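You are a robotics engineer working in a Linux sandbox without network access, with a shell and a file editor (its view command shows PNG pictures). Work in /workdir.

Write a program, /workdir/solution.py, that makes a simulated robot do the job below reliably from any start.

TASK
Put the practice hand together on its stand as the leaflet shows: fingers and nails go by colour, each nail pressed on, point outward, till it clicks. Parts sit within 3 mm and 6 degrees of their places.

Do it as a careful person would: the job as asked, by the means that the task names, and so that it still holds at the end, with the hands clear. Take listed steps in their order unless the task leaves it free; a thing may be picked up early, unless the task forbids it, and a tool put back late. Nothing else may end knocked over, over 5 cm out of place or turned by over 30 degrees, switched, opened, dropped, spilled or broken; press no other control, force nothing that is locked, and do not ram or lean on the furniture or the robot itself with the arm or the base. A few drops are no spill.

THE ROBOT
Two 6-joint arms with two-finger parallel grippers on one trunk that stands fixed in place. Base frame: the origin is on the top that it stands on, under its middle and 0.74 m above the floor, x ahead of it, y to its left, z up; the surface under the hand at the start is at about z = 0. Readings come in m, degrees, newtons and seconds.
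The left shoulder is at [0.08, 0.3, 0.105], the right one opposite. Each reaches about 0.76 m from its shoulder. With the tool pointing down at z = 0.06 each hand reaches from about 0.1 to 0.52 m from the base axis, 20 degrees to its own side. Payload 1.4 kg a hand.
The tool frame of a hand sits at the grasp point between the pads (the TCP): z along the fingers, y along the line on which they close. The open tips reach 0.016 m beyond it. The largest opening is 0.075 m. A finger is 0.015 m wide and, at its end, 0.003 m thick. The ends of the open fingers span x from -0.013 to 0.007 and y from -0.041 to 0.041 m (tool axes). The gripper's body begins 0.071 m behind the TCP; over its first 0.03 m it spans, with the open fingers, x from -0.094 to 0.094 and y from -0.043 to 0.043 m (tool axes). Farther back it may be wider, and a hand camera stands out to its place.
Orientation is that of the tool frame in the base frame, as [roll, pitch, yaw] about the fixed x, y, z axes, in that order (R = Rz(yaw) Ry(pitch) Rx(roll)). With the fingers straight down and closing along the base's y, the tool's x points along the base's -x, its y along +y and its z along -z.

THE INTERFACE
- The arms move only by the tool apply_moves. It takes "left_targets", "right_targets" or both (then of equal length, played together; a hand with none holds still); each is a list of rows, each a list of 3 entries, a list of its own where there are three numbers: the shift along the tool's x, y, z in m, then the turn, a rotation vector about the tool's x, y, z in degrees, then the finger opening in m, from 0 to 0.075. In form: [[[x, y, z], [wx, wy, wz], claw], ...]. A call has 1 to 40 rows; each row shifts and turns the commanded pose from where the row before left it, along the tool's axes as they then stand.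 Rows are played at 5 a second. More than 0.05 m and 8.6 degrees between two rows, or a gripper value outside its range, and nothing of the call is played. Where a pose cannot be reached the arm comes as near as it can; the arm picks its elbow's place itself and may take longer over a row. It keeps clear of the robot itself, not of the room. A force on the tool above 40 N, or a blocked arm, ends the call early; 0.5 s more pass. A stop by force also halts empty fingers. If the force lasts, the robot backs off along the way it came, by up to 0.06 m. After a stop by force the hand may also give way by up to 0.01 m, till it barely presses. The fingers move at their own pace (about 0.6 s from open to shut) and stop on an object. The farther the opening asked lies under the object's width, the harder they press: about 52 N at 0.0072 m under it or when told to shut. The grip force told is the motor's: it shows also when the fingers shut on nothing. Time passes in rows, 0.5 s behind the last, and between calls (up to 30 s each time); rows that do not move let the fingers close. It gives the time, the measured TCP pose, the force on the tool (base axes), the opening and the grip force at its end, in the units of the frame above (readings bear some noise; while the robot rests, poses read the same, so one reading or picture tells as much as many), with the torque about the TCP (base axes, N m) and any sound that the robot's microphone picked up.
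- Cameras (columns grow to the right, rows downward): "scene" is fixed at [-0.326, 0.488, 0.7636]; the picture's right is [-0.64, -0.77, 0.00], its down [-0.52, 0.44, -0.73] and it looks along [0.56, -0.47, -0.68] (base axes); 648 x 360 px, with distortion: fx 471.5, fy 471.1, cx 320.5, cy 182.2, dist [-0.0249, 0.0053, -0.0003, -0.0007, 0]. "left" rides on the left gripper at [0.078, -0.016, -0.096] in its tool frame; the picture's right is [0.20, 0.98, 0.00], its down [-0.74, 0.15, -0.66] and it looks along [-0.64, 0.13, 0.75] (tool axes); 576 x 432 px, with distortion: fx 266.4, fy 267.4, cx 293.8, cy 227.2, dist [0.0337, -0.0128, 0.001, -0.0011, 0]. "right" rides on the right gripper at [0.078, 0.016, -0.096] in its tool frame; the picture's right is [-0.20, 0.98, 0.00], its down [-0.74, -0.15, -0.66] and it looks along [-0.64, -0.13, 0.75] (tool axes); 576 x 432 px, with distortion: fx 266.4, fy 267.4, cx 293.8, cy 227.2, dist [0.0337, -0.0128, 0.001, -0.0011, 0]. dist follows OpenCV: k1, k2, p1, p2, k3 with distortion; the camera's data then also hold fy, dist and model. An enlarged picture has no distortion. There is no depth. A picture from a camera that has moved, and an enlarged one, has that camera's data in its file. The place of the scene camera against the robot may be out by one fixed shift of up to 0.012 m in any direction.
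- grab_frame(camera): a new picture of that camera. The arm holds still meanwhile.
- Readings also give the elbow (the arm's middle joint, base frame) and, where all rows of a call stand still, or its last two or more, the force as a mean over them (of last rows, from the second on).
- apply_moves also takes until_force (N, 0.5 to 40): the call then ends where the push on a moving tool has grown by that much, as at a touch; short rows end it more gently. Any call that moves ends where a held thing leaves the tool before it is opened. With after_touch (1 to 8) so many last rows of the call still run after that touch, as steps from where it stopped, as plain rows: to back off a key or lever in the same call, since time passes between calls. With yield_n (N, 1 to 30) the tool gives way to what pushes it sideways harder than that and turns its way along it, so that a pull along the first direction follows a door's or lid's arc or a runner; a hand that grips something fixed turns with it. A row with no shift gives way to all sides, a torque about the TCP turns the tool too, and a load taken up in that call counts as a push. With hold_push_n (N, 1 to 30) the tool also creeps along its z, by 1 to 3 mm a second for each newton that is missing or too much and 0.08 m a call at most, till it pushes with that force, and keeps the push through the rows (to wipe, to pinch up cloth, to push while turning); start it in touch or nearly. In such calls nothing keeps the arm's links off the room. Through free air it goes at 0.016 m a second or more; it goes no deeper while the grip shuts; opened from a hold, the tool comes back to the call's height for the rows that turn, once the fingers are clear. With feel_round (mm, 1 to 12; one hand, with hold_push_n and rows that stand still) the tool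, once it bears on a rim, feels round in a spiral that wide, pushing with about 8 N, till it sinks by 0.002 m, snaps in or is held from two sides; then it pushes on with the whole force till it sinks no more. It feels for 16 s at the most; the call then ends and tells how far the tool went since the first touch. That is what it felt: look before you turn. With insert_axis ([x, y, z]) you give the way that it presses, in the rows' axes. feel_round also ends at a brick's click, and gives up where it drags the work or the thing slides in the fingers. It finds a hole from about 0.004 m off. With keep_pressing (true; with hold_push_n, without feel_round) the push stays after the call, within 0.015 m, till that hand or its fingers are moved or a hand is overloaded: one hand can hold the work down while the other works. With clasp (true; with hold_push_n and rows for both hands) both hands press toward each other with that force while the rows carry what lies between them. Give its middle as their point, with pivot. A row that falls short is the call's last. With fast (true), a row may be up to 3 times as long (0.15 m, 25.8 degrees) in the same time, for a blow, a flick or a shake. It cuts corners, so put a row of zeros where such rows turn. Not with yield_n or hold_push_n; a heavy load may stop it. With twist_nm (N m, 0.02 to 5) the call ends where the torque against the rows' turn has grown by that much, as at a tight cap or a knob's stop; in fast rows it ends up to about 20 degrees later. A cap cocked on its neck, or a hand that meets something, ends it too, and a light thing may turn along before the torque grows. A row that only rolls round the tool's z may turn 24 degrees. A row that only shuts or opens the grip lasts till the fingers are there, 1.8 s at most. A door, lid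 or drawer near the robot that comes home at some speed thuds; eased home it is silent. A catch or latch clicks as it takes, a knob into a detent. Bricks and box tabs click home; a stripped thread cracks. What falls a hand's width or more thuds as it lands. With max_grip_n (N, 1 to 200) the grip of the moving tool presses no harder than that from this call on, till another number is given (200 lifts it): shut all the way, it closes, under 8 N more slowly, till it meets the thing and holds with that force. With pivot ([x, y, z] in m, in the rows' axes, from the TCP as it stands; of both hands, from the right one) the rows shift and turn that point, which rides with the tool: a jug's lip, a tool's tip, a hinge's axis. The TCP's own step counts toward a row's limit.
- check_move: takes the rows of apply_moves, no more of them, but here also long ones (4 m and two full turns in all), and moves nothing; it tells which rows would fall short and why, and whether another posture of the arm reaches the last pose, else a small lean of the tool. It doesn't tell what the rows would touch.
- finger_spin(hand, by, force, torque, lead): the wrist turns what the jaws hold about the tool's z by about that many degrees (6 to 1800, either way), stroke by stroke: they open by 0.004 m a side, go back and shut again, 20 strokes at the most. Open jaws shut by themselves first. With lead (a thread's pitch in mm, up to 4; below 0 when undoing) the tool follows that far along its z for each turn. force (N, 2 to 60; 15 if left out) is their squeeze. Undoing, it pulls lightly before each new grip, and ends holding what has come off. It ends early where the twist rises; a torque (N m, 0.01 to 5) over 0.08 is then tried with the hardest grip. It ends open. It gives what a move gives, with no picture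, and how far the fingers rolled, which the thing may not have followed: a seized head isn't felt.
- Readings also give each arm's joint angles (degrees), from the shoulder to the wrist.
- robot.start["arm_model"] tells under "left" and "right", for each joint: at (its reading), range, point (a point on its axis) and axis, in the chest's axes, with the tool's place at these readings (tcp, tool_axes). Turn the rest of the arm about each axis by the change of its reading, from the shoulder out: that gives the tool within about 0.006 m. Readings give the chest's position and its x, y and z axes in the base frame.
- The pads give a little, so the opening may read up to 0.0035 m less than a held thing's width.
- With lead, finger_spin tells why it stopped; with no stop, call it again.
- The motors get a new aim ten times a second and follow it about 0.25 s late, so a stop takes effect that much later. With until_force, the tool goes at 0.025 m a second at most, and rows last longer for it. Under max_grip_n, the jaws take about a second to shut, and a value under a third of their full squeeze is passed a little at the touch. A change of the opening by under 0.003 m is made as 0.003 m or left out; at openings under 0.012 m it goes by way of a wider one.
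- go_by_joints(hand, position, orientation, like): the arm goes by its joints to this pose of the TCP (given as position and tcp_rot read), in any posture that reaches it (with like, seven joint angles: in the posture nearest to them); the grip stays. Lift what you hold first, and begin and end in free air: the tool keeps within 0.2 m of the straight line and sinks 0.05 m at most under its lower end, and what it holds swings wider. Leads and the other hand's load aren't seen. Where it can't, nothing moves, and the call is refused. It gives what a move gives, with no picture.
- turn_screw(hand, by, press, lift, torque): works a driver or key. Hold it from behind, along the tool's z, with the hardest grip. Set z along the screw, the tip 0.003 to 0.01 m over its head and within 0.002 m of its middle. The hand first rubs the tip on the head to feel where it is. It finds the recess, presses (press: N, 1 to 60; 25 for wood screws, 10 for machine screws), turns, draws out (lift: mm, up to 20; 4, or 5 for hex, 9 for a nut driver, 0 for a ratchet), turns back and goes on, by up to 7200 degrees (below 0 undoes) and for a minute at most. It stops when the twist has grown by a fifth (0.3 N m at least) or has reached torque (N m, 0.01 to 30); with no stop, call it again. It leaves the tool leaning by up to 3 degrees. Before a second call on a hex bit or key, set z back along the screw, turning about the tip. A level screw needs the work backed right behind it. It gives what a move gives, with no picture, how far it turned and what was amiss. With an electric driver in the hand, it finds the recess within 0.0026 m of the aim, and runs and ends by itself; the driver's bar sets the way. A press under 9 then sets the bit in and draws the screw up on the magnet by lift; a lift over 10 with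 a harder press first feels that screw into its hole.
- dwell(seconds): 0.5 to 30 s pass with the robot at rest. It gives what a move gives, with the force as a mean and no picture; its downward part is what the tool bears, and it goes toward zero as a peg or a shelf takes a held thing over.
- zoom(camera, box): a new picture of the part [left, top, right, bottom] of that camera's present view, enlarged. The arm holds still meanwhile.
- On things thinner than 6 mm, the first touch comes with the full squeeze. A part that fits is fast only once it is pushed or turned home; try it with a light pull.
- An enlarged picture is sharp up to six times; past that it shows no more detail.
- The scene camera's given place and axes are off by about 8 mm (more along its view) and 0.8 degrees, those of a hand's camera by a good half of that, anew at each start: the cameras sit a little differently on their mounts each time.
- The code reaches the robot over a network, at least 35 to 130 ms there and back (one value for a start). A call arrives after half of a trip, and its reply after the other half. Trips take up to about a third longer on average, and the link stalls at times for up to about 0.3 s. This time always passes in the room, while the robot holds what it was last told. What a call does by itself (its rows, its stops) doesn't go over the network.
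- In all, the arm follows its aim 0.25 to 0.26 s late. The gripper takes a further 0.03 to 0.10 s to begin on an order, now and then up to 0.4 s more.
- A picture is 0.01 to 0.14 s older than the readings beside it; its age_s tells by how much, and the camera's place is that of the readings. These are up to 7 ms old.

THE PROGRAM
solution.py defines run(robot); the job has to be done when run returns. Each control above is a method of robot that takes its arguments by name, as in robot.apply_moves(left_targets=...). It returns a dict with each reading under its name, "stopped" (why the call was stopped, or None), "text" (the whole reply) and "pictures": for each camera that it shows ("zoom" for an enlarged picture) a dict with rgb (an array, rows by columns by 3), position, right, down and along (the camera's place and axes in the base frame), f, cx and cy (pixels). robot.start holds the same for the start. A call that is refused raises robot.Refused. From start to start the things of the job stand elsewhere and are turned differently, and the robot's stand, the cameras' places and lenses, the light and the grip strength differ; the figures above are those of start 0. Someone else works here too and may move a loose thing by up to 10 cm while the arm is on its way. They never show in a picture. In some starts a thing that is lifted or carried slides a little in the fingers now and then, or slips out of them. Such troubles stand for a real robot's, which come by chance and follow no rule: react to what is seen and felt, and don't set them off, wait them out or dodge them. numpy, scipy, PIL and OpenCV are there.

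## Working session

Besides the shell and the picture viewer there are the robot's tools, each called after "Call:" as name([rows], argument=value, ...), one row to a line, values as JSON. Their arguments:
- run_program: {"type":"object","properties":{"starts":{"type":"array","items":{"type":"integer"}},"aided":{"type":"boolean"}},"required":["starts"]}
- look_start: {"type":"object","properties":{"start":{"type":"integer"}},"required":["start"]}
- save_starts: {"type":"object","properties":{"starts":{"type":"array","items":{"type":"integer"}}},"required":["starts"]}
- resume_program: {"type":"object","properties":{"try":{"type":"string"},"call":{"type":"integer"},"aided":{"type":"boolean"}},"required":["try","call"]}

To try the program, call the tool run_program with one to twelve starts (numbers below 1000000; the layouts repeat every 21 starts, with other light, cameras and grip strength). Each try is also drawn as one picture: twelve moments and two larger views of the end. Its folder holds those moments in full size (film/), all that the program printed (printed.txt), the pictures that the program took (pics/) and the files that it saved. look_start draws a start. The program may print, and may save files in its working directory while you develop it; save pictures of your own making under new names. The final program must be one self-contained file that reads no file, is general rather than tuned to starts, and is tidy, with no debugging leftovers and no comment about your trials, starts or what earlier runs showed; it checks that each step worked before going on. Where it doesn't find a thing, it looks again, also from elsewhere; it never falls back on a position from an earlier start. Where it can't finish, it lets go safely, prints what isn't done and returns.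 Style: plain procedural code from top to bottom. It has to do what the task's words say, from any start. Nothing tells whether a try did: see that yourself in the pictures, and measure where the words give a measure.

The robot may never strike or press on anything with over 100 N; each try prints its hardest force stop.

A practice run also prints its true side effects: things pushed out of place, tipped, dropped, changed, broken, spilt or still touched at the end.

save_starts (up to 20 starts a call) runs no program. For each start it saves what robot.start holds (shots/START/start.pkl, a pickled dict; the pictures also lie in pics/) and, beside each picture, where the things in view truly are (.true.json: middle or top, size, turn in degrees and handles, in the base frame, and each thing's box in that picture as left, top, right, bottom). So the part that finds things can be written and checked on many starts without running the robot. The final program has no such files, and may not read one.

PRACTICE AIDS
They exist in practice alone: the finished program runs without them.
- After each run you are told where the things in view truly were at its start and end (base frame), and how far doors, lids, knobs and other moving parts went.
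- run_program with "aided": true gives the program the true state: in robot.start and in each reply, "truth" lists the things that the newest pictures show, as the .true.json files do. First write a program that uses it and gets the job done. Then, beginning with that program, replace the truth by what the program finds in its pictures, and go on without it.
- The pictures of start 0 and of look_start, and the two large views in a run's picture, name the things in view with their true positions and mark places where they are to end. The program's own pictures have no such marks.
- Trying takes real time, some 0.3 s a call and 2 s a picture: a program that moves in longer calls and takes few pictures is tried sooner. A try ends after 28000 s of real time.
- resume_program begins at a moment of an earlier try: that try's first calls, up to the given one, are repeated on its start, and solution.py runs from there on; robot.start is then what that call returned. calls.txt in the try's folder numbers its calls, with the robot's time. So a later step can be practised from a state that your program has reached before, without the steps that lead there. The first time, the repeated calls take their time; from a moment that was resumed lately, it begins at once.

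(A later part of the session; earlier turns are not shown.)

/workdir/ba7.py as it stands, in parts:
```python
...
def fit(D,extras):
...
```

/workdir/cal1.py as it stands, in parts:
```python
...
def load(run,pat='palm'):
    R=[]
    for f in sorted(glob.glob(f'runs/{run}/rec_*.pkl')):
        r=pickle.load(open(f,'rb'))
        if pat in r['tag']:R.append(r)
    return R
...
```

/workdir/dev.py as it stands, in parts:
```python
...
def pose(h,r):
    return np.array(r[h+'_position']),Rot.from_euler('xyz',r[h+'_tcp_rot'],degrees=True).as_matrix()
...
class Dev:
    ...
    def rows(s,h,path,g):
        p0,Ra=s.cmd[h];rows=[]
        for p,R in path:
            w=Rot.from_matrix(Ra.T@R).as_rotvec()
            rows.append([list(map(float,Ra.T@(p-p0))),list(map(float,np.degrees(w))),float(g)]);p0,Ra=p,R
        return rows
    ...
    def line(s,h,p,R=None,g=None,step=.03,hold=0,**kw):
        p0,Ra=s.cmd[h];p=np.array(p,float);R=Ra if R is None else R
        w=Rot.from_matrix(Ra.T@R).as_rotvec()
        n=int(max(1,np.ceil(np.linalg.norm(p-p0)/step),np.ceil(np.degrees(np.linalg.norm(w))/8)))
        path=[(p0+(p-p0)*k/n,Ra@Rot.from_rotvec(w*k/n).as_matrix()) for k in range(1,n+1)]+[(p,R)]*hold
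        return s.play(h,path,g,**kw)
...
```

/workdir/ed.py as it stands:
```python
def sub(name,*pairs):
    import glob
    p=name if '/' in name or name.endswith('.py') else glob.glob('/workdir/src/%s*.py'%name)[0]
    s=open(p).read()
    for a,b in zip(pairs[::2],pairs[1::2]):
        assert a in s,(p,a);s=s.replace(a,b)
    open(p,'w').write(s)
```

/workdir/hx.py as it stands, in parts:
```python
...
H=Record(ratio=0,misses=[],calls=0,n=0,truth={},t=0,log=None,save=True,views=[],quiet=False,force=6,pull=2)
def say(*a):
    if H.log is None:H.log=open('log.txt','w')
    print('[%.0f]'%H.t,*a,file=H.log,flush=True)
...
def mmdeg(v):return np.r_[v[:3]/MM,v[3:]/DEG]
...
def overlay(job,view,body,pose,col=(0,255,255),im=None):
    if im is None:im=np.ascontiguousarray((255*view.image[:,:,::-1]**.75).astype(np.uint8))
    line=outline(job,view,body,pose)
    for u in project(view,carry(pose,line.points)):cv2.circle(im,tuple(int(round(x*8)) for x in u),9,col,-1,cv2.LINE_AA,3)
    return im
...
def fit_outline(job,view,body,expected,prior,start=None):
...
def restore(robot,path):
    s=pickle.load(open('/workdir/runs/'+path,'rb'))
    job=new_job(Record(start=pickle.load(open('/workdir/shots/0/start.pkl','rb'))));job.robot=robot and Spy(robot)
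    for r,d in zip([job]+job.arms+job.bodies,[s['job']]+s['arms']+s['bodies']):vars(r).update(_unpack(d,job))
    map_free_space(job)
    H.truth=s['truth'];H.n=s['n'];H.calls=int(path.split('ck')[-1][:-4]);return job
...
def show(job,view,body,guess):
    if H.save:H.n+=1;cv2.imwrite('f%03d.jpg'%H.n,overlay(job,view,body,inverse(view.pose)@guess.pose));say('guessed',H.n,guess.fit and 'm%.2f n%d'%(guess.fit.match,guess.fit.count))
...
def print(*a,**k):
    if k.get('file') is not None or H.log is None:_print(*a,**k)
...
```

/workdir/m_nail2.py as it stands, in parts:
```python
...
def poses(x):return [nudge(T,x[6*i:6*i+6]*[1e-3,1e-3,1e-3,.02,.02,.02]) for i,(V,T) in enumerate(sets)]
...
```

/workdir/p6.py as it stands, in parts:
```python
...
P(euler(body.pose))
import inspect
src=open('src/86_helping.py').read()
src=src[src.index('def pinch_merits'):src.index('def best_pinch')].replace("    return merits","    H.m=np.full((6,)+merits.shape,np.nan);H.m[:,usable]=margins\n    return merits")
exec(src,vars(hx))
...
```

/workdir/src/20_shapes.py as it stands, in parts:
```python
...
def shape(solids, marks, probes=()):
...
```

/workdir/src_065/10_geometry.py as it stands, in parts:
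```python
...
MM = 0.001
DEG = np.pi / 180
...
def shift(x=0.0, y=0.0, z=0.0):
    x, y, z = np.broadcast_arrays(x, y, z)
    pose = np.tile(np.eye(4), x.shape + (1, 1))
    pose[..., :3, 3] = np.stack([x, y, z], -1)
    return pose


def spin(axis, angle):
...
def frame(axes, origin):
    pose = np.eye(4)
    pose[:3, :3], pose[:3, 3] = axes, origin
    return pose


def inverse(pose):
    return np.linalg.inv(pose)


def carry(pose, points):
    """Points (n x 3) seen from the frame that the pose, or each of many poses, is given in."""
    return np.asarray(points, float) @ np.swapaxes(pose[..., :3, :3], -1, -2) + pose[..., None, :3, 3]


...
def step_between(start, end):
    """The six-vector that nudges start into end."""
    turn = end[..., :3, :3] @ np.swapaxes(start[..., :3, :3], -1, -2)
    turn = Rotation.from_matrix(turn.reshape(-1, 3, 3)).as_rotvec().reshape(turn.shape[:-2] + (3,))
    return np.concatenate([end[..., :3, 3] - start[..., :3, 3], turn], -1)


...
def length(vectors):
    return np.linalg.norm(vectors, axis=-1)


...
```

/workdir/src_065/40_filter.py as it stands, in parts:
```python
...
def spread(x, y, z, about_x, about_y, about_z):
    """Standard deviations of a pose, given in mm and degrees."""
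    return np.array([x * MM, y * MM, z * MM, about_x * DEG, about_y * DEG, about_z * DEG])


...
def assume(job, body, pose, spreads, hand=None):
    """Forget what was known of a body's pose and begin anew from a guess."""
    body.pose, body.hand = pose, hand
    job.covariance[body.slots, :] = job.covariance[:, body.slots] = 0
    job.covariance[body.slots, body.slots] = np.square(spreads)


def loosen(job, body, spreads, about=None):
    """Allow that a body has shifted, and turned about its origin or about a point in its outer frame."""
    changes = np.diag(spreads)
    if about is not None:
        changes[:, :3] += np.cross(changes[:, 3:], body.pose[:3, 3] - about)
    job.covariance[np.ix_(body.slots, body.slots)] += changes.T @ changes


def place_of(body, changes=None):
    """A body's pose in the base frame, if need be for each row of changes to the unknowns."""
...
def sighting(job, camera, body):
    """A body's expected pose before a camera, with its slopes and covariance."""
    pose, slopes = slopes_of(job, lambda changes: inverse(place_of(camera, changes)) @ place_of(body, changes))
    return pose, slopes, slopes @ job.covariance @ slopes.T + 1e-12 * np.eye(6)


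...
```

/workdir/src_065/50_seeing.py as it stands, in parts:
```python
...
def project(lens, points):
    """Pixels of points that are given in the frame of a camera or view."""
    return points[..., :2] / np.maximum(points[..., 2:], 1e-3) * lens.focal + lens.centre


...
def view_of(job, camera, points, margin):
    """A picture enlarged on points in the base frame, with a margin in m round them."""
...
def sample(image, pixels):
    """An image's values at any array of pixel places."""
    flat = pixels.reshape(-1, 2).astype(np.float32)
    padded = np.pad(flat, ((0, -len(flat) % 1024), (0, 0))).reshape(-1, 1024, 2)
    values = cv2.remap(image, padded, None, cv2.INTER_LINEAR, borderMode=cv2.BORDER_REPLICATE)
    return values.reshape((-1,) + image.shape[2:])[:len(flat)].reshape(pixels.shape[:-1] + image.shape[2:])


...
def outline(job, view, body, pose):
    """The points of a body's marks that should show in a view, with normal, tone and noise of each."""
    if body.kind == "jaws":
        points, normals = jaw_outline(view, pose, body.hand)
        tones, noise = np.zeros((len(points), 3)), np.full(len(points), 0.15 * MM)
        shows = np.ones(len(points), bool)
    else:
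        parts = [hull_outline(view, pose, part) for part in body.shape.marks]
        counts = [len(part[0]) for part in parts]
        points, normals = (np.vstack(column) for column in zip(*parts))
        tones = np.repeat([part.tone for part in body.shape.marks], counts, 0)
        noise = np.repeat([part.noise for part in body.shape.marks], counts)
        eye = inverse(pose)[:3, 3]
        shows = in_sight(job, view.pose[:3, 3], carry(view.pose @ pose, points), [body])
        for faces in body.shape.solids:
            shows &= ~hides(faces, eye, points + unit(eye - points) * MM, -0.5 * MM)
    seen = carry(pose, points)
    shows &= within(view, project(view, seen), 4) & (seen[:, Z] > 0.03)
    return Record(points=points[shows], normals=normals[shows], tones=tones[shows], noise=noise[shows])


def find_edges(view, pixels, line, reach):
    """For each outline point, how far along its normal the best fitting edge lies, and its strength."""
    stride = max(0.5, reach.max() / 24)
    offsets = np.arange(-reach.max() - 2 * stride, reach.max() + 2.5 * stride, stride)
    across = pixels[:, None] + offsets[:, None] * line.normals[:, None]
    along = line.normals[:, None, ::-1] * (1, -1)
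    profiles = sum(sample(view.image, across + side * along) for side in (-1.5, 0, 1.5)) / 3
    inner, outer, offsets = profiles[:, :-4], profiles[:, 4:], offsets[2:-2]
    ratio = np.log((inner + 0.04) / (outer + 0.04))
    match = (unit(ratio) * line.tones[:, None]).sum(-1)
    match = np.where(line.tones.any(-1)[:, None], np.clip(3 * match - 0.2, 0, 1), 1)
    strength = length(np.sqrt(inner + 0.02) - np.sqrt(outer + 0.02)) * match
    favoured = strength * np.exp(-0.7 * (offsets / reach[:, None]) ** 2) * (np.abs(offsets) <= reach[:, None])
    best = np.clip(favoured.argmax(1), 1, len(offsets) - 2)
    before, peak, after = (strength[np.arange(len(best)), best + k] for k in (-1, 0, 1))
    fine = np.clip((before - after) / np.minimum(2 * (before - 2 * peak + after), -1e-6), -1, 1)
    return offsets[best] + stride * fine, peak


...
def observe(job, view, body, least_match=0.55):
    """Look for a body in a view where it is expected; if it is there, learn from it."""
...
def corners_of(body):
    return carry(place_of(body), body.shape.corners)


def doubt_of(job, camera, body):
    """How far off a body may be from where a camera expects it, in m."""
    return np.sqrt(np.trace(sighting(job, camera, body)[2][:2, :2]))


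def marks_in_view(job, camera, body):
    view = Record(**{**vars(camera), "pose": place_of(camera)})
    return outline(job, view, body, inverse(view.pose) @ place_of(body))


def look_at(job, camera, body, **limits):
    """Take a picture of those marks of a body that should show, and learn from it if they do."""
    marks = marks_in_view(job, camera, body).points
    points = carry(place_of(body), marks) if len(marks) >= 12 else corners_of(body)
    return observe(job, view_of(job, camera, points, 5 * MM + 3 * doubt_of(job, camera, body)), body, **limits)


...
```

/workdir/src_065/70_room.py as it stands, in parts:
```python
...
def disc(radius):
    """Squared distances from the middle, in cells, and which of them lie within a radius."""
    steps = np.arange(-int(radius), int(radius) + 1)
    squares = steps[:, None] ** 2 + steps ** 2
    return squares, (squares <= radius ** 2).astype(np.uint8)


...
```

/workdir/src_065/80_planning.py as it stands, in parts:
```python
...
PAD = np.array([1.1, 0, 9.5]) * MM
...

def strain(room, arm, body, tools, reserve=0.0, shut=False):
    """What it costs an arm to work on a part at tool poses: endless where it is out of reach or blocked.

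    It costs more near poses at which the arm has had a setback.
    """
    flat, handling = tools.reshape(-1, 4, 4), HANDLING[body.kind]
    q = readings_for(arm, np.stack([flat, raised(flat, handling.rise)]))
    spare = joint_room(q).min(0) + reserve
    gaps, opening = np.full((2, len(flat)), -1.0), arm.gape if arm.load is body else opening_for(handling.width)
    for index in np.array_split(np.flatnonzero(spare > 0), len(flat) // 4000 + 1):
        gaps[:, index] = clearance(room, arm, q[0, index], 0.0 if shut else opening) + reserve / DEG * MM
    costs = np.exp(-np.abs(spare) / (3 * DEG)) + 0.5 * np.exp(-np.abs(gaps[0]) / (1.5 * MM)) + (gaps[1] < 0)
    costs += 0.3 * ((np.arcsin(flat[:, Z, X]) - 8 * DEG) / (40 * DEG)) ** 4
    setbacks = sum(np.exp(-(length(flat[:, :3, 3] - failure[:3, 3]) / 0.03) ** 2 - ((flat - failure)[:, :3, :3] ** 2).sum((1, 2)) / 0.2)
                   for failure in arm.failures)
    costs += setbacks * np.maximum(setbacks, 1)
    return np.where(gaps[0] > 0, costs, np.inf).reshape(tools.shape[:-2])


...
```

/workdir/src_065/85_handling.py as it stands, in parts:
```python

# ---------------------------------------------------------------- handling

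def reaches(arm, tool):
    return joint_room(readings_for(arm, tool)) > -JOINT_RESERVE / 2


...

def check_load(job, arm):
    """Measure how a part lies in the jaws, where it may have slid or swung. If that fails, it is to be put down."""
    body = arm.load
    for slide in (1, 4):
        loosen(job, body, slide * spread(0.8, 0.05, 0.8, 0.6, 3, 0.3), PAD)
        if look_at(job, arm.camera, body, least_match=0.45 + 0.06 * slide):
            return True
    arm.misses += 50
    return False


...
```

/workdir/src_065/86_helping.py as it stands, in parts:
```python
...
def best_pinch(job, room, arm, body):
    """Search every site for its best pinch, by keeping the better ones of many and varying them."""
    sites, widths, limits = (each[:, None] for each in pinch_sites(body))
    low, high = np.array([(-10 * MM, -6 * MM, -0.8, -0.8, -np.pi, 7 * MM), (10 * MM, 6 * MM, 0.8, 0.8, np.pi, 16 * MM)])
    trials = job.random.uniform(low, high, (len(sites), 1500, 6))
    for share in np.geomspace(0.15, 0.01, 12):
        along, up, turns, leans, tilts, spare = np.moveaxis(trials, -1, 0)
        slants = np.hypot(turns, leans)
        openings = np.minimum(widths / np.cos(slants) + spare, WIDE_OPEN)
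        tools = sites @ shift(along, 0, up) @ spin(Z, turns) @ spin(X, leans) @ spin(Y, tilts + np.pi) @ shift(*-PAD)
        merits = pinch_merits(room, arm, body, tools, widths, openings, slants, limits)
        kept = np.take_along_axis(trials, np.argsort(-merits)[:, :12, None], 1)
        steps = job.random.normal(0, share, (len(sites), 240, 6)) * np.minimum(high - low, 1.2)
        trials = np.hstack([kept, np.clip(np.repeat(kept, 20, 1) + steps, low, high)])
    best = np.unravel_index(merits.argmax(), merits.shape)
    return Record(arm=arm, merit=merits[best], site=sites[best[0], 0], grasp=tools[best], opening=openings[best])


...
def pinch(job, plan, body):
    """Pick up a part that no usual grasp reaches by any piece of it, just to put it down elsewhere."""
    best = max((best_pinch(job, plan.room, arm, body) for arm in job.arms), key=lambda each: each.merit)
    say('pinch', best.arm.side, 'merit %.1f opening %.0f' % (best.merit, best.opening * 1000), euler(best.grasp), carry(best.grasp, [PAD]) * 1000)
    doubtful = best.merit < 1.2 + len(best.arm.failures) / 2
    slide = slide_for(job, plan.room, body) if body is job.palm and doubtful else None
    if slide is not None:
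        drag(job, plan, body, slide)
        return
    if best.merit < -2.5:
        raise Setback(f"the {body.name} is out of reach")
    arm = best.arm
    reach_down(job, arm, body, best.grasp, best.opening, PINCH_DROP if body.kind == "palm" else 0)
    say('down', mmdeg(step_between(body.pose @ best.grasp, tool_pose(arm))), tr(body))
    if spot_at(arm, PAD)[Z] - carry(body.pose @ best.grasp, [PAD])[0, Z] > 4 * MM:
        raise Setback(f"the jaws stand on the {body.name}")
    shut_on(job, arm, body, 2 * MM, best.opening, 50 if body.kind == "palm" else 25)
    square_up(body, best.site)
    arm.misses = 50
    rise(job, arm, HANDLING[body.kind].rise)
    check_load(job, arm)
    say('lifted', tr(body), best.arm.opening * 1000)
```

```bash
cd /workdir && cat > g5.py <<'E'
from hx import *
import hx,re
H.quiet=True
O=[o for o in pickle.load(open('v/nails069.pkl','rb')) if o['held'] and o['load']==o['name']]
def dull(view,body,pose,lift=.1,floor=.5,grow=.5,big=2.5):
    scale=view.focal/pose[Z,3]*MM;white=view.image.min(2)
    k=np.ones((int(big*scale)|1,)*2,np.uint8)
    glare=(white>np.maximum(cv2.dilate(cv2.erode(white,k),k,iterations=2)+lift,floor)).astype(np.uint8)
    glare=cv2.GaussianBlur(cv2.dilate(glare,disc(grow/2*scale)[1]).astype(np.float32),(0,0),1)[...,None]
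    colour=np.median(sample(view.image,project(view,carry(pose,body.shape.probes[0].points))),0)
    return Record(**{**vars(view),'image':view.image+glare*(colour-view.image)})
def grasps(run):
    "fit number -> grasp of the latest deliver line, for fits after it"
    out={};g=None;pressed=False
    for l in open(run+'/log.txt',errors='ignore'):
        m=re.match(r'\[\d+\] deliver \[([^\]]*)\]',l)
        if m:
            v=np.array(m[1].split(),float);g=frame(Rotation.from_euler('ZXY',v[3:],degrees=True).as_matrix(),v[:3]*MM);pressed=False
        if ' shut ' in l:g=None
        if ' before ' in l:pressed=True
        m=re.match(r'\[\d+\] fit (\d+) ',l)
        if m and g is not None:out[int(m[1])]=g,pressed
    return out
def cases():
    run=None
    for i,o in enumerate(O):
        if o['run']!=run:
            run=o['run'];job=restore(None,sorted(glob.glob(run+'/ck*.pkl'),key=lambda f:int(f.split('ck')[-1][:-4]))[-1][5:]);G=grasps(run)
            for b in job.things:b.pose=None
        if o['n'] not in G:continue
        arm=job.arms[o['side']=='right'];body=next(b for b in job.nails if b.name==o['name'])
        held=inverse(G[o['n']][0])
        if abs(held[Y,X])<.97 or held[Z,Z]>-.4:continue
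        arm.q,arm.play,arm.opening=o['q'],o['play'],.014
        true=np.degrees(np.arccos(o['true'][2,2]))
        if true>35:continue
        im=cv2.GaussianBlur(cv2.imread(o['pic'])[:,:,::-1].astype(np.float32)/255,(0,0),.7)
        view=Record(camera=arm.camera,image=im,focal=o['f'],centre=np.array(o['c']),size=np.array(im.shape[1::-1]),pose=place_of(arm.camera))
        assume(job,body,held,spread(.2,.2,.2,.4,.4,.4),arm);loosen(job,body,spread(.8,.05,.8,.6,3,.3),PAD)
        e,_,p=sighting(job,arm.camera,body)
        yield i,job,body,view,e,p,true,G[o['n']][1]
        body.pose=body.hand=None
if __name__=='__main__':
    variants={'old':None,'a':dict(),'c':dict(lift=.05,floor=.35),'d':dict(big=3.5,lift=.07,floor=.4),'e':dict(lift=.05,floor=.2,grow=.3),'f':dict(lift=.04,floor=0,grow=.2)}
    R=[]
    for i,job,body,view,e,p,true,pressed in cases():
        row=[i,true]
        for name,kw in variants.items():
            f=fit_outline(job,view if kw is None else dull(view,body,e,**kw),body,e,p)
            row+=[np.degrees(np.arccos((view.pose@f.pose)[2,2]))-true,f.match] if f else [np.nan]*2
        R.append(row+[np.degrees(np.arccos((view.pose@e)[2,2]))-true,pressed])
    R=np.array(R);np.save('v/R.npy',R)
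    for k,name in enumerate(list(variants)+['prior']):
        e=R[:,2+2*k];m=R[:,3+2*k];e=e[np.isfinite(e)]
        print(name,len(e),'mean %.2f rms %.2f'%(e.mean(),np.sqrt((e**2).mean())),'>2,3,4:',[int((np.abs(e)>t).sum()) for t in (2,3,4)],'match %.3f'%np.nanmean(m),'low',(m<.52).sum())
    for r in R[np.nan_to_num(np.abs(R[:,2:-2:2])).max(1)>3]:print(int(r[0]),O[int(r[0])]['run'][-3:],O[int(r[0])]['n'],'%.0f'%r[1],r[2::2],'P'*int(r[-1]))
E
time python3 g5.py
```

```text
old 257 mean 0.13 rms 1.89 >2,3,4: [55, 24, 14] match 0.766 low 19
a 257 mean 0.13 rms 1.85 >2,3,4: [52, 22, 14] match 0.762 low 19
c 257 mean 0.18 rms 1.70 >2,3,4: [52, 23, 10] match 0.756 low 15
d 257 mean 0.13 rms 1.78 >2,3,4: [55, 24, 12] match 0.756 low 15
e 257 mean 0.17 rms 1.80 >2,3,4: [51, 21, 15] match 0.773 low 9
f 257 mean 0.21 rms 1.92 >2,3,4: [49, 23, 17] match 0.761 low 6
prior 258 mean -0.12 rms 1.89 >2,3,4: [50, 18, 11] match 0.647 low 91
3 549 123 2 [-0.  -0.  -0.  -0.   5.   5.   0.1] P
4 549 124 2 [-0.  -0.  -0.  -0.   4.7  4.4  0. ] P
6 549 132 1 [-0.6 -0.6 -0.5 -0.6  3.8  2.3 -0.4] 
7 549 135 5 [-2.6 -2.6 -2.4 -2.6 -3.6 -4.3 -4.4] P
45 550 257 0 [3.3 3.3 2.3 3.3 2.3 2.3 1.7] P
48 550 265 29 [-5.4 -5.5 -5.6 -5.6 -5.6 -5.5 -5.3] 
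53 550 281 28 [-6.1 -5.8 -5.9 -5.2 -6.  -6.1 -4.1] 
64 551 116 2 [ 5.1 -0.5 -0.7 -0.7 -1.5 -1.5 -1.4] 
66 551 120 6 [3.5 0.7 0.9 0.8 0.8 1.6 0.9] P
69 551 128 27 [-5.2 -5.4 -5.3 -5.3 -5.4 -5.4 -3.1] 
108 552 184 19 [ 0.   0.   0.   5.5  0.  -0.   4.9] 
117 552 219 1 [4.6 4.6 4.4 4.6 4.5 4.5 0.2] P
118 552 220 2 [ 3.7  3.6  3.3  3.6  3.5  3.5 -0.5] P
122 553 147 8 [-7.9 -7.9 -3.5 -7.9 -7.1 -7.5 -7.6] 
131 553 170 1 [ 4.4  4.3  4.3  4.4  4.4  4.3 -0.7] P
174 553 304 10 [-0.   0.2 -6.2 -6.6 -6.7 -6.7 -9.2] P
179 553 318 1 [5.1 4.5 4.4 4.5 4.6 4.7 0.4] P
180 553 319 1 [4.2 4.2 4.1 4.1 4.1 3.7 0.1] P
181 553 320 1 [6.2 5.6 5.5 5.5 5.7 5.8 0.1] P
197 554 163 4 [-3.1 -3.1 -3.2 -3.1 -3.4 -3.6 -3.1] 
211 555 150 2 [-0.3 -0.3  3.1  2.2  1.1  1.1  0.5] P
238 556 133 1 [3.2 3.3 2.2 2.2 2.3 2.3 0.2] P
240 556 135 2 [ 1.4  6.2  4.7  4.2  5.9  5.9 -0.5] P
247 556 155 2 [ 6.7  6.7  3.8  3.8  4.1  3.9 -0.3] P
248 556 156 3 [ 5.4  5.4  2.9  3.2  3.3  3.3 -0.9] P
249 556 157 3 [ 5.8  5.8  3.2  3.4  3.6  3.7 -0.5] P
250 556 158 3 [ 6.7  6.8  3.8  3.8  4.2  4.3 -0. ] P
306 560 145 0 [2.8 2.7 3.  2.8 2.1 2.1 2. ] P
307 560 146 0 [2.2 2.1 3.3 2.1 2.3 7.9 2.3] P
308 560 147 0 [1.9 1.9 4.  1.9 2.4 7.4 2.2] P
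310 560 149 0 [2.  2.  2.9 3.  2.5 4.9 2.2] P
335 560 223 1 [3.1 3.1 1.9 2.  2.2 2.3 1. ] P
346 561 194 0 [3.1 3.1 3.2 3.2 0.3 0.2 0.8] 
367 562 162 1 [ 3.6  3.5 -0.5  3.5 -0.5 -0.6 -0.5] 
369 562 168 4 [-2.5 -2.5 -3.1 -2.5  1.4  1.3  0.5] P
370 562 169 4 [-3.4 -3.4  1.9 -3.   1.5  1.4  0.5] P
371 562 170 5 [-3.1 -2.5 -3.4 -3.2  0.8  0.7 -0. ] P
372 562 171 6 [-2.9 -2.8 -2.6 -3.   0.3  0.2 -0.5] P
real	1m30.692s
user	1m29.125s
sys	0m0.596s
```

```bash
cd /workdir && cat > g6.py <<'E'
from g5 import *
want=[int(a) for a in sys.argv[1:]];T=[]
for i,job,body,view,e,p,true,pressed in cases():
    if i not in want:continue
    v=dull(view,body,e,lift=.05,floor=.35);f=fit_outline(job,v,body,e,p)
    im=overlay(job,v,body,e,(255,0,0));overlay(job,v,body,f.pose,im=im)
    c=project(view,e[:3,3]).astype(int);im=cv2.copyMakeBorder(im,200,200,200,200,0)[c[1]+20:c[1]+380,c[0]+50:c[0]+350].copy();cv2.putText(im,'%d'%i,(2,14),0,.5,(255,255,0));T.append(im)
cv2.imwrite('v/a.png',np.vstack([np.hstack(T[k:k+5]) for k in range(0,len(T),5)]))
E
python3 g6.py 7 48 64 117 131 179 181 197 211 240 247 308 346 367 371
```

```text
(no output)
```

View /workdir/v/a.png

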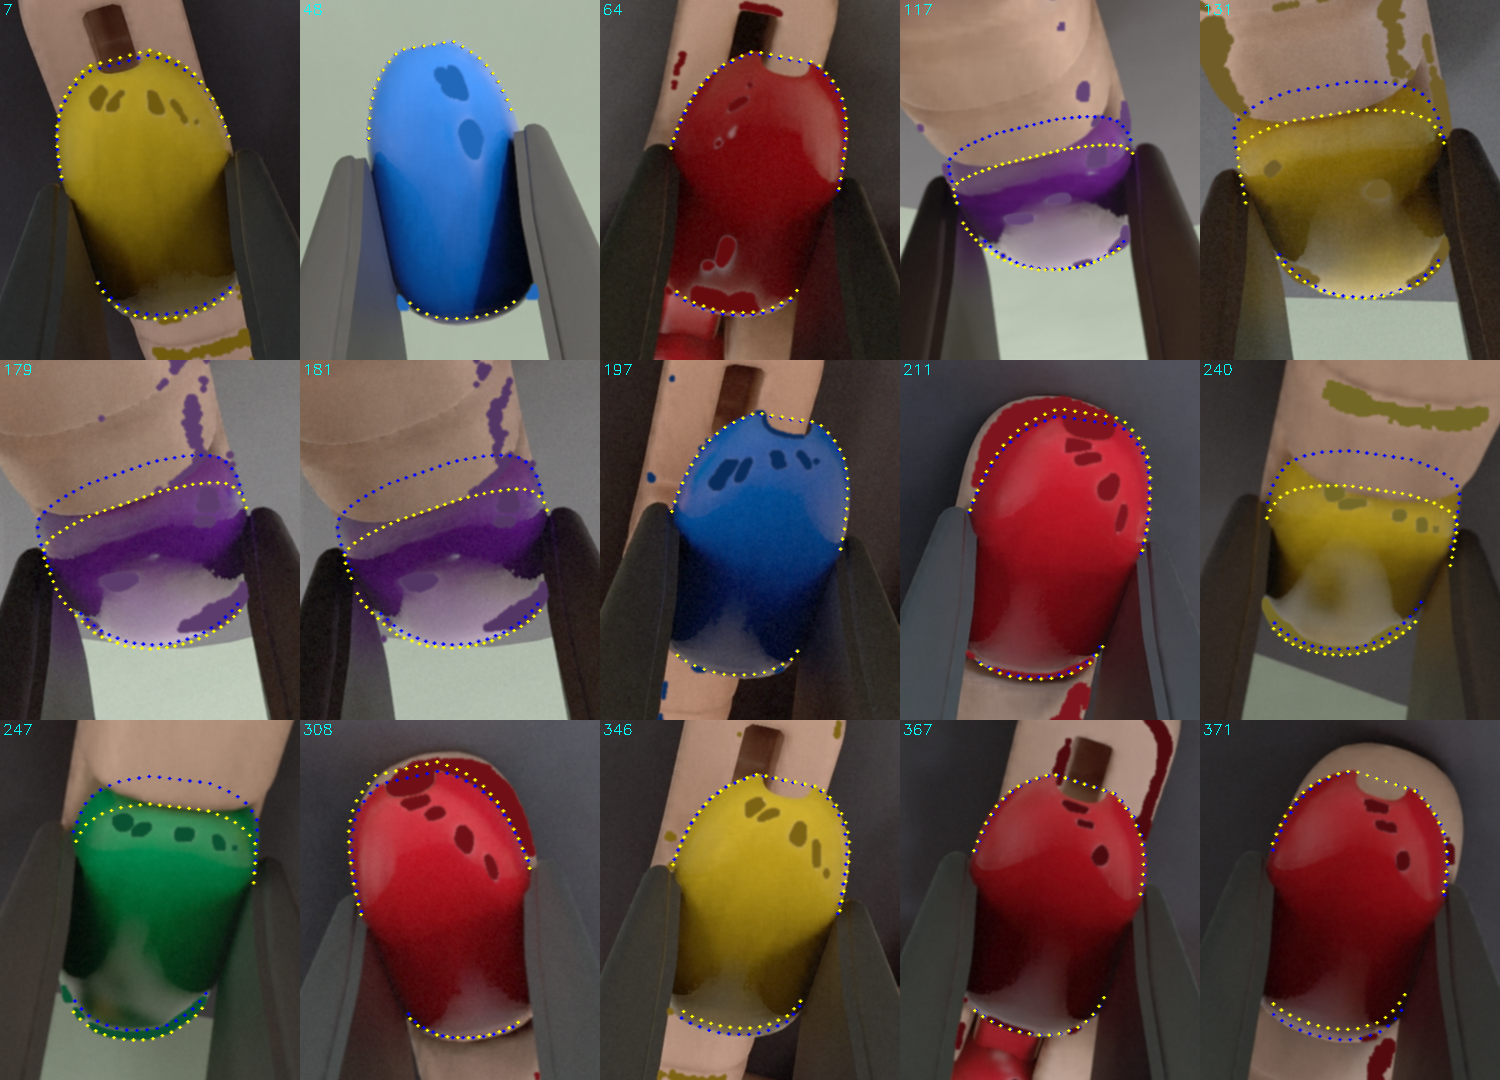

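```bash
cd /workdir && python3 - <<'E'
s=open('g5.py').read()
s=s.replace("def dull(view,body,pose,lift=.1,floor=.5,grow=.5,big=2.5):","def dull(view,body,pose,lift=.1,floor=.5,grow=.5,big=2.5,sat=.8,least=0):\n    H.least=least\n    if lift>=1:return view")
s=s.replace("+lift,floor)).astype","+lift,np.maximum(floor,sat*view.image.max(2)))).astype")
s=s.replace("        e,_,p=sighting(job,arm.camera,body)\n        yield","        F=place_of(body)@inverse(body.seat);body.parent.pose=None\n        if o['true'][2,3]<.035 and true<12:body.parent.pose=shift(*F[:2,3],place_of(body)[2,3]-o['true'][2,3]+.0133)@spin(Z,np.arctan2(F[1,0],F[0,0]))\n        e,_,p=sighting(job,arm.camera,body)\n        yield")
s=s.replace("        body.pose=body.hand=None\nif","        body.pose=body.hand=body.parent.pose=None\nif")
s=s.replace("def grasps(run):","""import inspect
src=''.join(open(f).read() for f in sorted(glob.glob('src/*.py')));src=src[src.index('def find_edges'):src.index('def pixel_slopes')].replace('3 * match - 0.2, 0, 1','3 * match - 0.2, H.least, 1');exec(src,vars(hx));H.least=0
def grasps(run):""")
import re
s=re.sub(r"variants=\{.*\}\n","variants={'old':dict(lift=1),'glare':dict(lift=.07,floor=.4),'l3':dict(lift=1,least=.3),'l6':dict(lift=1,least=.6),'gl2':dict(lift=.07,floor=.4,least=.2),'gl4':dict(lift=.07,floor=.4,least=.4),'gl7':dict(lift=.07,floor=.4,least=.7)}\n",s)
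open('g5.py','w').write(s)
E
time python3 g5.py
```

```text
old 257 mean -0.13 rms 1.65 >2,3,4: [44, 13, 7] match 0.802 low 8
glare 257 mean -0.12 rms 1.67 >2,3,4: [45, 13, 7] match 0.802 low 9
l3 257 mean -0.08 rms 1.51 >2,3,4: [36, 13, 6] match 0.871 low 4
l6 257 mean -0.05 rms 1.57 >2,3,4: [32, 15, 7] match 0.887 low 0
gl2 257 mean -0.16 rms 1.60 >2,3,4: [43, 14, 6] match 0.841 low 6
gl4 257 mean -0.05 rms 1.59 >2,3,4: [38, 16, 7] match 0.866 low 0
gl7 257 mean -0.06 rms 1.54 >2,3,4: [38, 15, 6] match 0.873 low 0
prior 258 mean -0.12 rms 1.89 >2,3,4: [50, 18, 11] match 0.647 low 91
23 549 187 1 [1.8 1.8 3.  3.  3.1 3.  3.  2.1] P
24 549 188 1 [2.2 2.2 3.1 3.1 3.  3.1 3.1 2.2] P
25 549 189 1 [2.3 2.3 3.3 3.3 3.2 3.3 3.3 2.3] P
26 549 190 1 [2.8 2.8 3.1 3.1 3.3 3.1 3.1 2.3] P
27 549 191 1 [2.6 2.6 3.  3.  3.1 2.9 3.  2.1] P
48 550 265 29 [-5.4 -5.6 -5.5 -5.3 -5.6 -5.3 -3.5 -5.3] 
53 550 281 28 [-6.1 -5.8 -4.1 -3.9 -4.7 -3.8 -3.8 -4.1] 
64 551 116 2 [ 5.1 -0.3  0.   0.  -0.3 -0.3 -0.3 -1.4] 
66 551 120 6 [3.5 0.6 1.5 1.7 0.6 0.6 0.7 0.9] P
69 551 128 27 [-5.2 -5.3 -5.2 -4.8 -5.1 -5.2 -5.1 -3.1] 
108 552 184 19 [0.  0.  2.  5.9 0.  6.  5.9 4.9] 
122 553 147 8 [-7.9 -7.7 -6.1 -5.2 -7.5 -5.2 -5.1 -7.6] 
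163 553 275 2 [2.7 2.7 2.7 3.  2.7 3.1 3.  4.8] P
164 553 276 4 [2.6 3.1 2.8 2.4 3.1 3.1 3.  4.5] P
165 553 277 3 [5.3 6.1 4.3 4.8 2.8 4.9 4.6 7.4] P
167 553 279 4 [ 8.2  8.2  8.2  8.2  8.2  8.3  8.2 10.3] P
174 553 304 10 [-0.  -6.2 -3.6 -7.1 -6.2 -5.9 -5.8 -9.2] P
197 554 163 4 [-3.1 -3.1 -3.2 -3.3 -3.2 -3.3 -3.5 -3.1] 
198 554 166 4 [-2.9 -2.9 -3.6 -3.6 -2.9 -3.6 -3.5 -3.3] P
346 561 194 0 [3.1 3.1 0.4 0.4 0.5 0.5 0.4 0.8] 
367 562 162 1 [ 3.6  3.5 -0.7 -0.6 -0.6 -0.6 -0.5 -0.5] 
370 562 169 4 [-3.4 -3.4  1.1  1.1 -3.4  1.1  1.1  0.5] P
371 562 170 5 [-3.1 -3.   0.7  0.7 -3.   0.7  0.7 -0. ] P
real	1m47.316s
user	1m46.193s
sys	0m0.468s
```

```bash
cd /workdir && cat > g7.py <<'E'
from g5 import *
rng=np.random.default_rng(0);R=[]
for i,job,body,view,e,p,true,pressed in cases():
    if i%2!=int(sys.argv[1]):continue
    arm=body.hand;H.least=.3;f=fit_outline(job,view,body,e,p)
    if not f or f.match<.7 or abs(np.degrees(np.arccos((view.pose@f.pose)[2,2]))-true)>2:continue
    good=arm.camera.pose@f.pose
    for size in (0,1,2):
        turn=rng.choice((-1,1))*(6,12,20)[size];off=rng.normal(0,(.7,1.5,2)[size],2)*MM
        start=shift(off[0],0,off[1])@shift(*PAD)@spin(Y,turn*DEG)@shift(*-PAD)@good
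        for least in (0,.3):
            H.least=least;assume(job,body,start,spread(.2,.2,.2,.4,.4,.4),arm);row=[size,least]
            for slide in (1,4):
                loosen(job,body,slide*spread(.8,.05,.8,.6,3,.3),PAD);e,_,p=sighting(job,arm.camera,body);f=fit_outline(job,view,body,e,p)
                row+=[f.match,f.surprise,length(step_between(good,arm.camera.pose@f.pose)[3:])/DEG,f.quality] if f else [0,99,99,0]
            R.append(row)
np.save('v/R%s.npy'%sys.argv[1],R)
E
(python3 g7.py 0 & python3 g7.py 1; wait); cat > g8.py <<'E'
import numpy as np
R=np.vstack([np.load('v/R%d.npy'%k) for k in (0,1)])
for least,t1,t2 in ((0,.51,.69),(.3,.51,.69),(.3,.6,.7),(.3,.7,.7),(.3,.8,.7)):
  for mode in (0,1):
    s='%.1f %.2f %.2f %d:'%(least,t1,t2,mode)
    for size in (0,1,2):
        r=R[(R[:,0]==size)&(R[:,1]==least)];a=(r[:,2]>=t1)&(r[:,3]<=10*r[:,2]);b=(r[:,6]>=t2)&(r[:,7]<=10*r[:,6])
        if mode:a&=~(b&(r[:,9]>r[:,5]+.05))
        err=np.where(a,r[:,4],np.where(b,r[:,8],np.nan));s+=' | ok %d, 3-6 %d, >6 %d, none %d'%((err<3).sum(),((err>=3)&(err<6)).sum(),(err>=6).sum(),np.isnan(err).sum())
    print(s)
E
python3 g8.py
```

```text
0.0 0.51 0.69 0: | ok 154, 3-6 48, >6 4, none 5 | ok 78, 3-6 40, >6 67, none 26 | ok 40, 3-6 16, >6 80, none 75
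0.0 0.51 0.69 1: | ok 164, 3-6 38, >6 4, none 5 | ok 122, 3-6 25, >6 38, none 26 | ok 60, 3-6 15, >6 61, none 75
0.3 0.51 0.69 0: | ok 181, 3-6 28, >6 2, none 0 | ok 91, 3-6 31, >6 73, none 16 | ok 19, 3-6 12, >6 95, none 85
0.3 0.51 0.69 1: | ok 192, 3-6 16, >6 3, none 0 | ok 144, 3-6 12, >6 39, none 16 | ok 35, 3-6 18, >6 73, none 85
0.3 0.60 0.70 0: | ok 181, 3-6 28, >6 2, none 0 | ok 101, 3-6 28, >6 48, none 34 | ok 24, 3-6 16, >6 53, none 118
0.3 0.60 0.70 1: | ok 192, 3-6 16, >6 3, none 0 | ok 144, 3-6 11, >6 22, none 34 | ok 35, 3-6 18, >6 40, none 118
0.3 0.70 0.70 0: | ok 181, 3-6 27, >6 1, none 2 | ok 115, 3-6 26, >6 23, none 47 | ok 27, 3-6 18, >6 31, none 135
0.3 0.70 0.70 1: | ok 192, 3-6 15, >6 2, none 2 | ok 144, 3-6 11, >6 9, none 47 | ok 35, 3-6 18, >6 23, none 135
0.3 0.80 0.70 0: | ok 180, 3-6 26, >6 2, none 3 | ok 122, 3-6 22, >6 18, none 49 | ok 31, 3-6 17, >6 24, none 139
0.3 0.80 0.70 1: | ok 191, 3-6 15, >6 2, none 3 | ok 143, 3-6 10, >6 9, none 49 | ok 36, 3-6 17, >6 19, none 139
```

```bash
cd /workdir && cat > g7.py <<'E'
from g5 import *
rng=np.random.default_rng(0);R=[]
sw=lambda t,P:shift(*PAD)@spin(Y,t*DEG)@shift(*-PAD)@P
for i,job,body,view,e,p,true,pressed in cases():
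    if i%2!=int(sys.argv[1]):continue
    arm=body.hand;H.least=.3;f=fit_outline(job,view,body,e,p)
    if not f:continue
    good=arm.camera.pose@f.pose;ok=f.match>.7 and abs(np.degrees(np.arccos((view.pose@f.pose)[2,2]))-true)<2
    for size in (0,1,2,3) if ok else (0,):
        turn=rng.choice((-1,1))*(0,6,12,20)[size];off=rng.normal(0,(0,.7,1.5,2)[size],2)*MM
        start=shift(off[0],0,off[1])@sw(turn,good);rows=[]
        for t,slide in [(0,1),(0,4)]+[(t,2) for t in (0,-10,10,-20,20)]:
            assume(job,body,sw(t,start),spread(.2,.2,.2,.4,.4,.4),arm)
            loosen(job,body,slide*spread(.8,.05,.8,.6,3,.3),PAD);e,_,p=sighting(job,arm.camera,body);f=fit_outline(job,view,body,e,p)
            if f:P=arm.camera.pose@f.pose;d=step_between(start,P)
            rows.append([size,ok]+([f.match,f.surprise,length(step_between(good,P)[3:])/DEG,f.quality,length(d[3:])/DEG,length(d[:3])/MM,np.degrees(np.arccos((view.pose@f.pose)[2,2]))-true,f.count] if f else [0,99,99,0,99,99,99,0]))
        R.append(rows)
np.save('v/R%s.npy'%sys.argv[1],R)
E
time (python3 g7.py 0 & python3 g7.py 1; wait); cat > g8.py <<'E'
import numpy as np
R=np.vstack([np.load('v/R%d.npy'%k) for k in (0,1)])
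size,m,s,err,q,rot,tr,terr,cnt=R[:,0,0],*(R[...,k] for k in range(2,10))
def report(name,pick,t):
    k=np.arange(len(R));acc=(m[k,pick]>=t)&(s[k,pick]<=10*m[k,pick]);e=np.where(acc,err[k,pick],np.nan);te=np.abs(np.where(acc,terr[k,pick],np.nan))[size==0]
    out='%-22s still: >2 %d >3 %d >4 %d >5 %d none %d'%(name,*[(te>x).sum() for x in (2,3,4,5)],np.isnan(te).sum())
    for z in (1,2,3):
        x=e[size==z];out+=' | %d/%d/%d none %d'%((x<3).sum(),((x>=3)&(x<6)).sum(),(x>=6).sum(),np.isnan(x).sum())
    print(out)
pick=np.where((m[:,0]>=.51)&(s[:,0]<=10*m[:,0]),0,1);report('now',pick,np.where(pick,.69,.51))
for cols in ([0,2,3,4],[0,2,3,4,5,6],[0,1,3,4,5,6]):
  for bonus,per in ((.03,0),(.06,0),(.1,0),(.02,.004),(.02,.008),(.05,.005)):
    sc=q-bonus*(np.arange(7)>0)-per*rot;sc=np.where(np.isin(np.arange(7),cols),sc,-9);pick=sc.argmax(1)
    report('%s %.2f %.3f'%(''.join(map(str,cols)),bonus,per),pick,np.where(pick,.7,.58))
E
python3 g8.py
```

```text
now                    still: >2 33 >3 13 >4 4 >5 3 none 0 | 183/26/2 none 0 | 83/40/70 none 18 | 24/9/102 none 76
0234 0.03 0.000        still: >2 29 >3 15 >4 10 >5 7 none 7 | 201/10/0 none 0 | 197/5/5 none 4 | 143/11/24 none 33
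0234 0.06 0.000        still: >2 26 >3 13 >4 6 >5 5 none 7 | 198/12/1 none 0 | 196/5/6 none 4 | 143/11/23 none 34
0234 0.10 0.000        still: >2 27 >3 12 >4 3 >5 3 none 7 | 194/16/1 none 0 | 188/13/6 none 4 | 143/11/25 none 32
0234 0.02 0.004        still: >2 26 >3 13 >4 8 >5 5 none 7 | 201/10/0 none 0 | 196/5/6 none 4 | 142/10/25 none 34
0234 0.02 0.008        still: >2 26 >3 12 >4 5 >5 3 none 7 | 198/13/0 none 0 | 194/6/7 none 4 | 140/9/26 none 36
0234 0.05 0.005        still: >2 26 >3 12 >4 5 >5 3 none 7 | 197/14/0 none 0 | 194/6/7 none 4 | 140/9/26 none 36
023456 0.03 0.000      still: >2 28 >3 14 >4 9 >5 6 none 8 | 202/9/0 none 0 | 200/5/5 none 1 | 190/7/11 none 3
023456 0.06 0.000      still: >2 26 >3 13 >4 6 >5 5 none 7 | 197/13/1 none 0 | 199/5/6 none 1 | 189/7/12 none 3
023456 0.10 0.000      still: >2 27 >3 12 >4 3 >5 3 none 7 | 194/16/1 none 0 | 192/12/6 none 1 | 189/7/12 none 3
023456 0.02 0.004      still: >2 26 >3 13 >4 8 >5 5 none 7 | 201/10/0 none 0 | 199/4/7 none 1 | 187/6/15 none 3
023456 0.02 0.008      still: >2 26 >3 12 >4 5 >5 3 none 7 | 197/14/0 none 0 | 197/5/8 none 1 | 184/5/15 none 7
023456 0.05 0.005      still: >2 26 >3 12 >4 5 >5 3 none 7 | 196/15/0 none 0 | 198/5/7 none 1 | 186/6/15 none 4
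013456 0.03 0.000      still: >2 28 >3 17 >4 9 >5 4 none 1 | 204/6/1 none 0 | 196/6/6 none 3 | 190/9/8 none 4
013456 0.06 0.000      still: >2 29 >3 13 >4 8 >5 5 none 0 | 198/12/1 none 0 | 195/6/7 none 3 | 189/9/10 none 3
013456 0.10 0.000      still: >2 28 >3 11 >4 5 >5 3 none 0 | 193/17/1 none 0 | 190/11/7 none 3 | 189/9/10 none 3
013456 0.02 0.004      still: >2 28 >3 17 >4 9 >5 5 none 0 | 203/7/1 none 0 | 195/6/7 none 3 | 189/7/11 none 4
013456 0.02 0.008      still: >2 27 >3 14 >4 6 >5 3 none 0 | 200/10/1 none 0 | 193/7/7 none 4 | 185/5/13 none 8
013456 0.05 0.005      still: >2 27 >3 11 >4 6 >5 3 none 0 | 197/13/1 none 0 | 193/7/7 none 4 | 188/6/12 none 5
real	2m47.883s
user	5m13.093s
sys	0m1.380s
```

```bash
cd /workdir && python3 - <<'E'
from ed import sub
sub('50','''    return Record(points=points[shows], normals=normals[shows], tones=tones[shows], noise=noise[shows])
''','''    return Record(points=points[shows], normals=normals[shows], tones=tones[shows], noise=noise[shows],
                  glossy=body.kind == "nail" and body.hand is not None)
''','''    """For each outline point, how far along its normal the best fitting edge lies, and its strength."""
''','''    """For each outline point, how far along its normal the best fitting edge lies, and its strength.

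    A glossy rim mirrors the room, so there an edge of any tone counts for something.
    """
''','np.clip(3 * match - 0.2, 0, 1), 1)','np.clip(3 * match - 0.2, 0.3 * line.glossy, 1), 1)',
'''def look_at(job, camera, body, **limits):
    """Take a picture of those marks of a body that should show, and learn from it if they do."""
    marks = marks_in_view(job, camera, body).points
    points = carry(place_of(body), marks) if len(marks) >= 12 else corners_of(body)
    return observe(job, view_of(job, camera, points, 5 * MM + 3 * doubt_of(job, camera, body)), body, **limits)
''','''def close_up(job, camera, body):
    """A picture of those marks of a body that should show."""
    marks = marks_in_view(job, camera, body).points
    points = carry(place_of(body), marks) if len(marks) >= 12 else corners_of(body)
    return view_of(job, camera, points, 5 * MM + 3 * doubt_of(job, camera, body))


def look_at(job, camera, body, **limits):
    return observe(job, close_up(job, camera, body), body, **limits)
''')
sub('85','''def check_load(job, arm):
    """Measure how a part lies in the jaws, where it may have slid or swung. If that fails, it is to be put down."""
    body = arm.load
    for slide in (1, 4):
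        loosen(job, body, slide * spread(0.8, 0.05, 0.8, 0.6, 3, 0.3), PAD)
        if look_at(job, arm.camera, body, least_match=0.45 + 0.06 * slide):
            return True
''','''def follow_swing(job, view, nail):
    """A held nail may have swung farther than one fit reaches. Where it fits a view clearly better so, take it to lie so."""
    held, known, fits = nail.pose, job.covariance, []
    for swing, slide in ((0, 0), (0, 4), (-10, 2), (10, 2), (-20, 2), (20, 2)):
        nail.pose, job.covariance = shift(*PAD) @ spin(Y, swing * DEG) @ shift(*-PAD) @ held, known.copy()
        loosen(job, nail, slide * USUAL_SLIDE, PAD)
        expected, _, prior = sighting(job, view.camera, nail)
        fits.append(fit_outline(job, view, nail, expected, prior))
    best = max((fit for fit in fits if fit and fit.match > 0.7), key=lambda fit: fit.quality, default=None)
    swung = best and best.quality > 0.09 + (fits[0].quality if fits[0] else 0)
    nail.pose, job.covariance = view.camera.pose @ best.pose if swung else held, known
    say('SWUNG', mmdeg(step_between(held, nail.pose)), tr(nail)) if swung else None


def check_load(job, arm):
    """Measure how a part lies in the jaws, where it may have slid or swung. If that fails, it is to be put down."""
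    body = arm.load
    for slide, least_match in ((1, 0.58 if body.kind == "nail" else 0.51), (4, 0.69)):
        loosen(job, body, slide * USUAL_SLIDE, PAD)
        view = close_up(job, arm.camera, body)
        if body.kind == "nail":
            follow_swing(job, view, body)
        if observe(job, view, body, least_match):
            return True
''','''# ---------------------------------------------------------------- handling
''','''# ---------------------------------------------------------------- handling

USUAL_SLIDE = spread(0.8, 0.05, 0.8, 0.6, 3, 0.3)

''')
sub('80','''def strain(room, arm, body, tools, reserve=0.0, shut=False):''','''def setbacks_near(arm, tools):
    """How many setbacks an arm has had in the present step at about these tool poses."""
    differences = [tools - failure for failure in arm.failures]
    return sum(np.exp(-(length(each[..., :3, 3]) / 0.03) ** 2 - (each[..., :3, :3] ** 2).sum((-2, -1)) / 0.2)
               for each in differences)


def strain(room, arm, body, tools, reserve=0.0, shut=False):''','''    setbacks = sum(np.exp(-(length(flat[:, :3, 3] - failure[:3, 3]) / 0.03) ** 2 - ((flat - failure)[:, :3, :3] ** 2).sum((1, 2)) / 0.2)
                   for failure in arm.failures)
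''','''    setbacks = setbacks_near(arm, flat)
''')
sub('86','''    """Search every site for its best pinch, by keeping the better ones of many and varying them."""''','''    """Search every site for its best pinch, by keeping the better ones of many and varying them. Failed ones rank lower."""''',
'''        kept = np.take_along_axis(trials, np.argsort(-merits)[:, :12, None], 1)
''','''        ranks = merits - 1.5 * np.tanh(setbacks_near(arm, body.pose @ tools) / 3)
        kept = np.take_along_axis(trials, np.argsort(-ranks)[:, :12, None], 1)
''','''    best = np.unravel_index(merits.argmax(), merits.shape)
    return Record(arm=arm, merit=merits[best], site''','''    best = np.unravel_index(ranks.argmax(), ranks.shape)
    return Record(arm=arm, merit=merits[best], rank=ranks[best], site''','key=lambda each: each.merit)','key=lambda each: each.rank)')
E
cat >> hx.py <<'E'
if 'follow_swing' in globals():
    _fs=follow_swing
    def follow_swing(*a):
        q=H.quiet;H.quiet=True;_fs(*a);H.quiet=q
E
grep -n "find_edges\|Record(points" src/*.py | cut -c1-150; for s in 550 553 555 561 562; do grep -a "STOPPED\|REFUSED\|out of reach\|DESYNC" runs/069_start$s/log.txt | cut -c1-230 | sed "s/^/$s /"; done
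```

```text
src/50_seeing.py:138:    return Record(points=points[shows], normals=normals[shows], tones=tones[shows], noise=noise[shows],
src/50_seeing.py:142:def find_edges(view, pixels, line, reach):
src/50_seeing.py:201:        offsets, strength = find_edges(view, pixels, line, np.maximum(reach * MM * scale, 3 * noise))
550 [207] TEXT right hand out of reach, approached as far as the arm can: row 1 (row 1: the arm would meet the robot's body; short by 0.003 m and 0.0 degrees)
550 [626] TEXT right hand out of reach, approached as far as the arm can: row 1 (row 1: the arm would meet the robot's body; short by 0.008 m and 1.0 degrees)
550 [634] TEXT right hand out of reach, approached as far as the arm can: row 2 (row 2: the arm would meet the robot's body; short by 0.012 m and 0.0 degrees)
550 [657] TEXT right hand out of reach, approached as far as the arm can: row 3 (row 3: the arm would meet the robot's body; short by 0.016 m and 3.0 degrees)
550 [2199] DESYNC left [ -2.1   0.8 -21.3   1.    2.    0.1] at [-26.9  52.8  47.   74.9  16.   33.2]
553 [245] STOPPED stopped in row 14 (right hand): the force on the tool passed its limit at 40 N (the readings are from after the stop); the commanded pose is now the measured one
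553 [1253] STOPPED stopped in row 7 (left hand): the held thing left the tool; the commanded pose is now the measured one
553 [1640] STOPPED stopped in row 5 (right hand): the arm was blocked (hand on something outside); the commanded pose is now the measured one
553 [1926] STOPPED stopped in row 5 (right hand): the arm was blocked (hand on something outside); the commanded pose is now the measured one
555 [261] STOPPED stopped in row 13 (left hand): the held thing left the tool; the commanded pose is now the measured one
555 [291] STOPPED stopped in row 5 (left hand): the held thing left the tool; the commanded pose is now the measured one
561 [525] STOPPED stopped in row 1 (right hand): the held thing left the tool; the commanded pose is now the measured one
561 [1178] STOPPED stopped in row 2 (left hand): the force on the tool passed its limit at 40 N (the readings are from after the stop); the commanded pose is now the measured one
```

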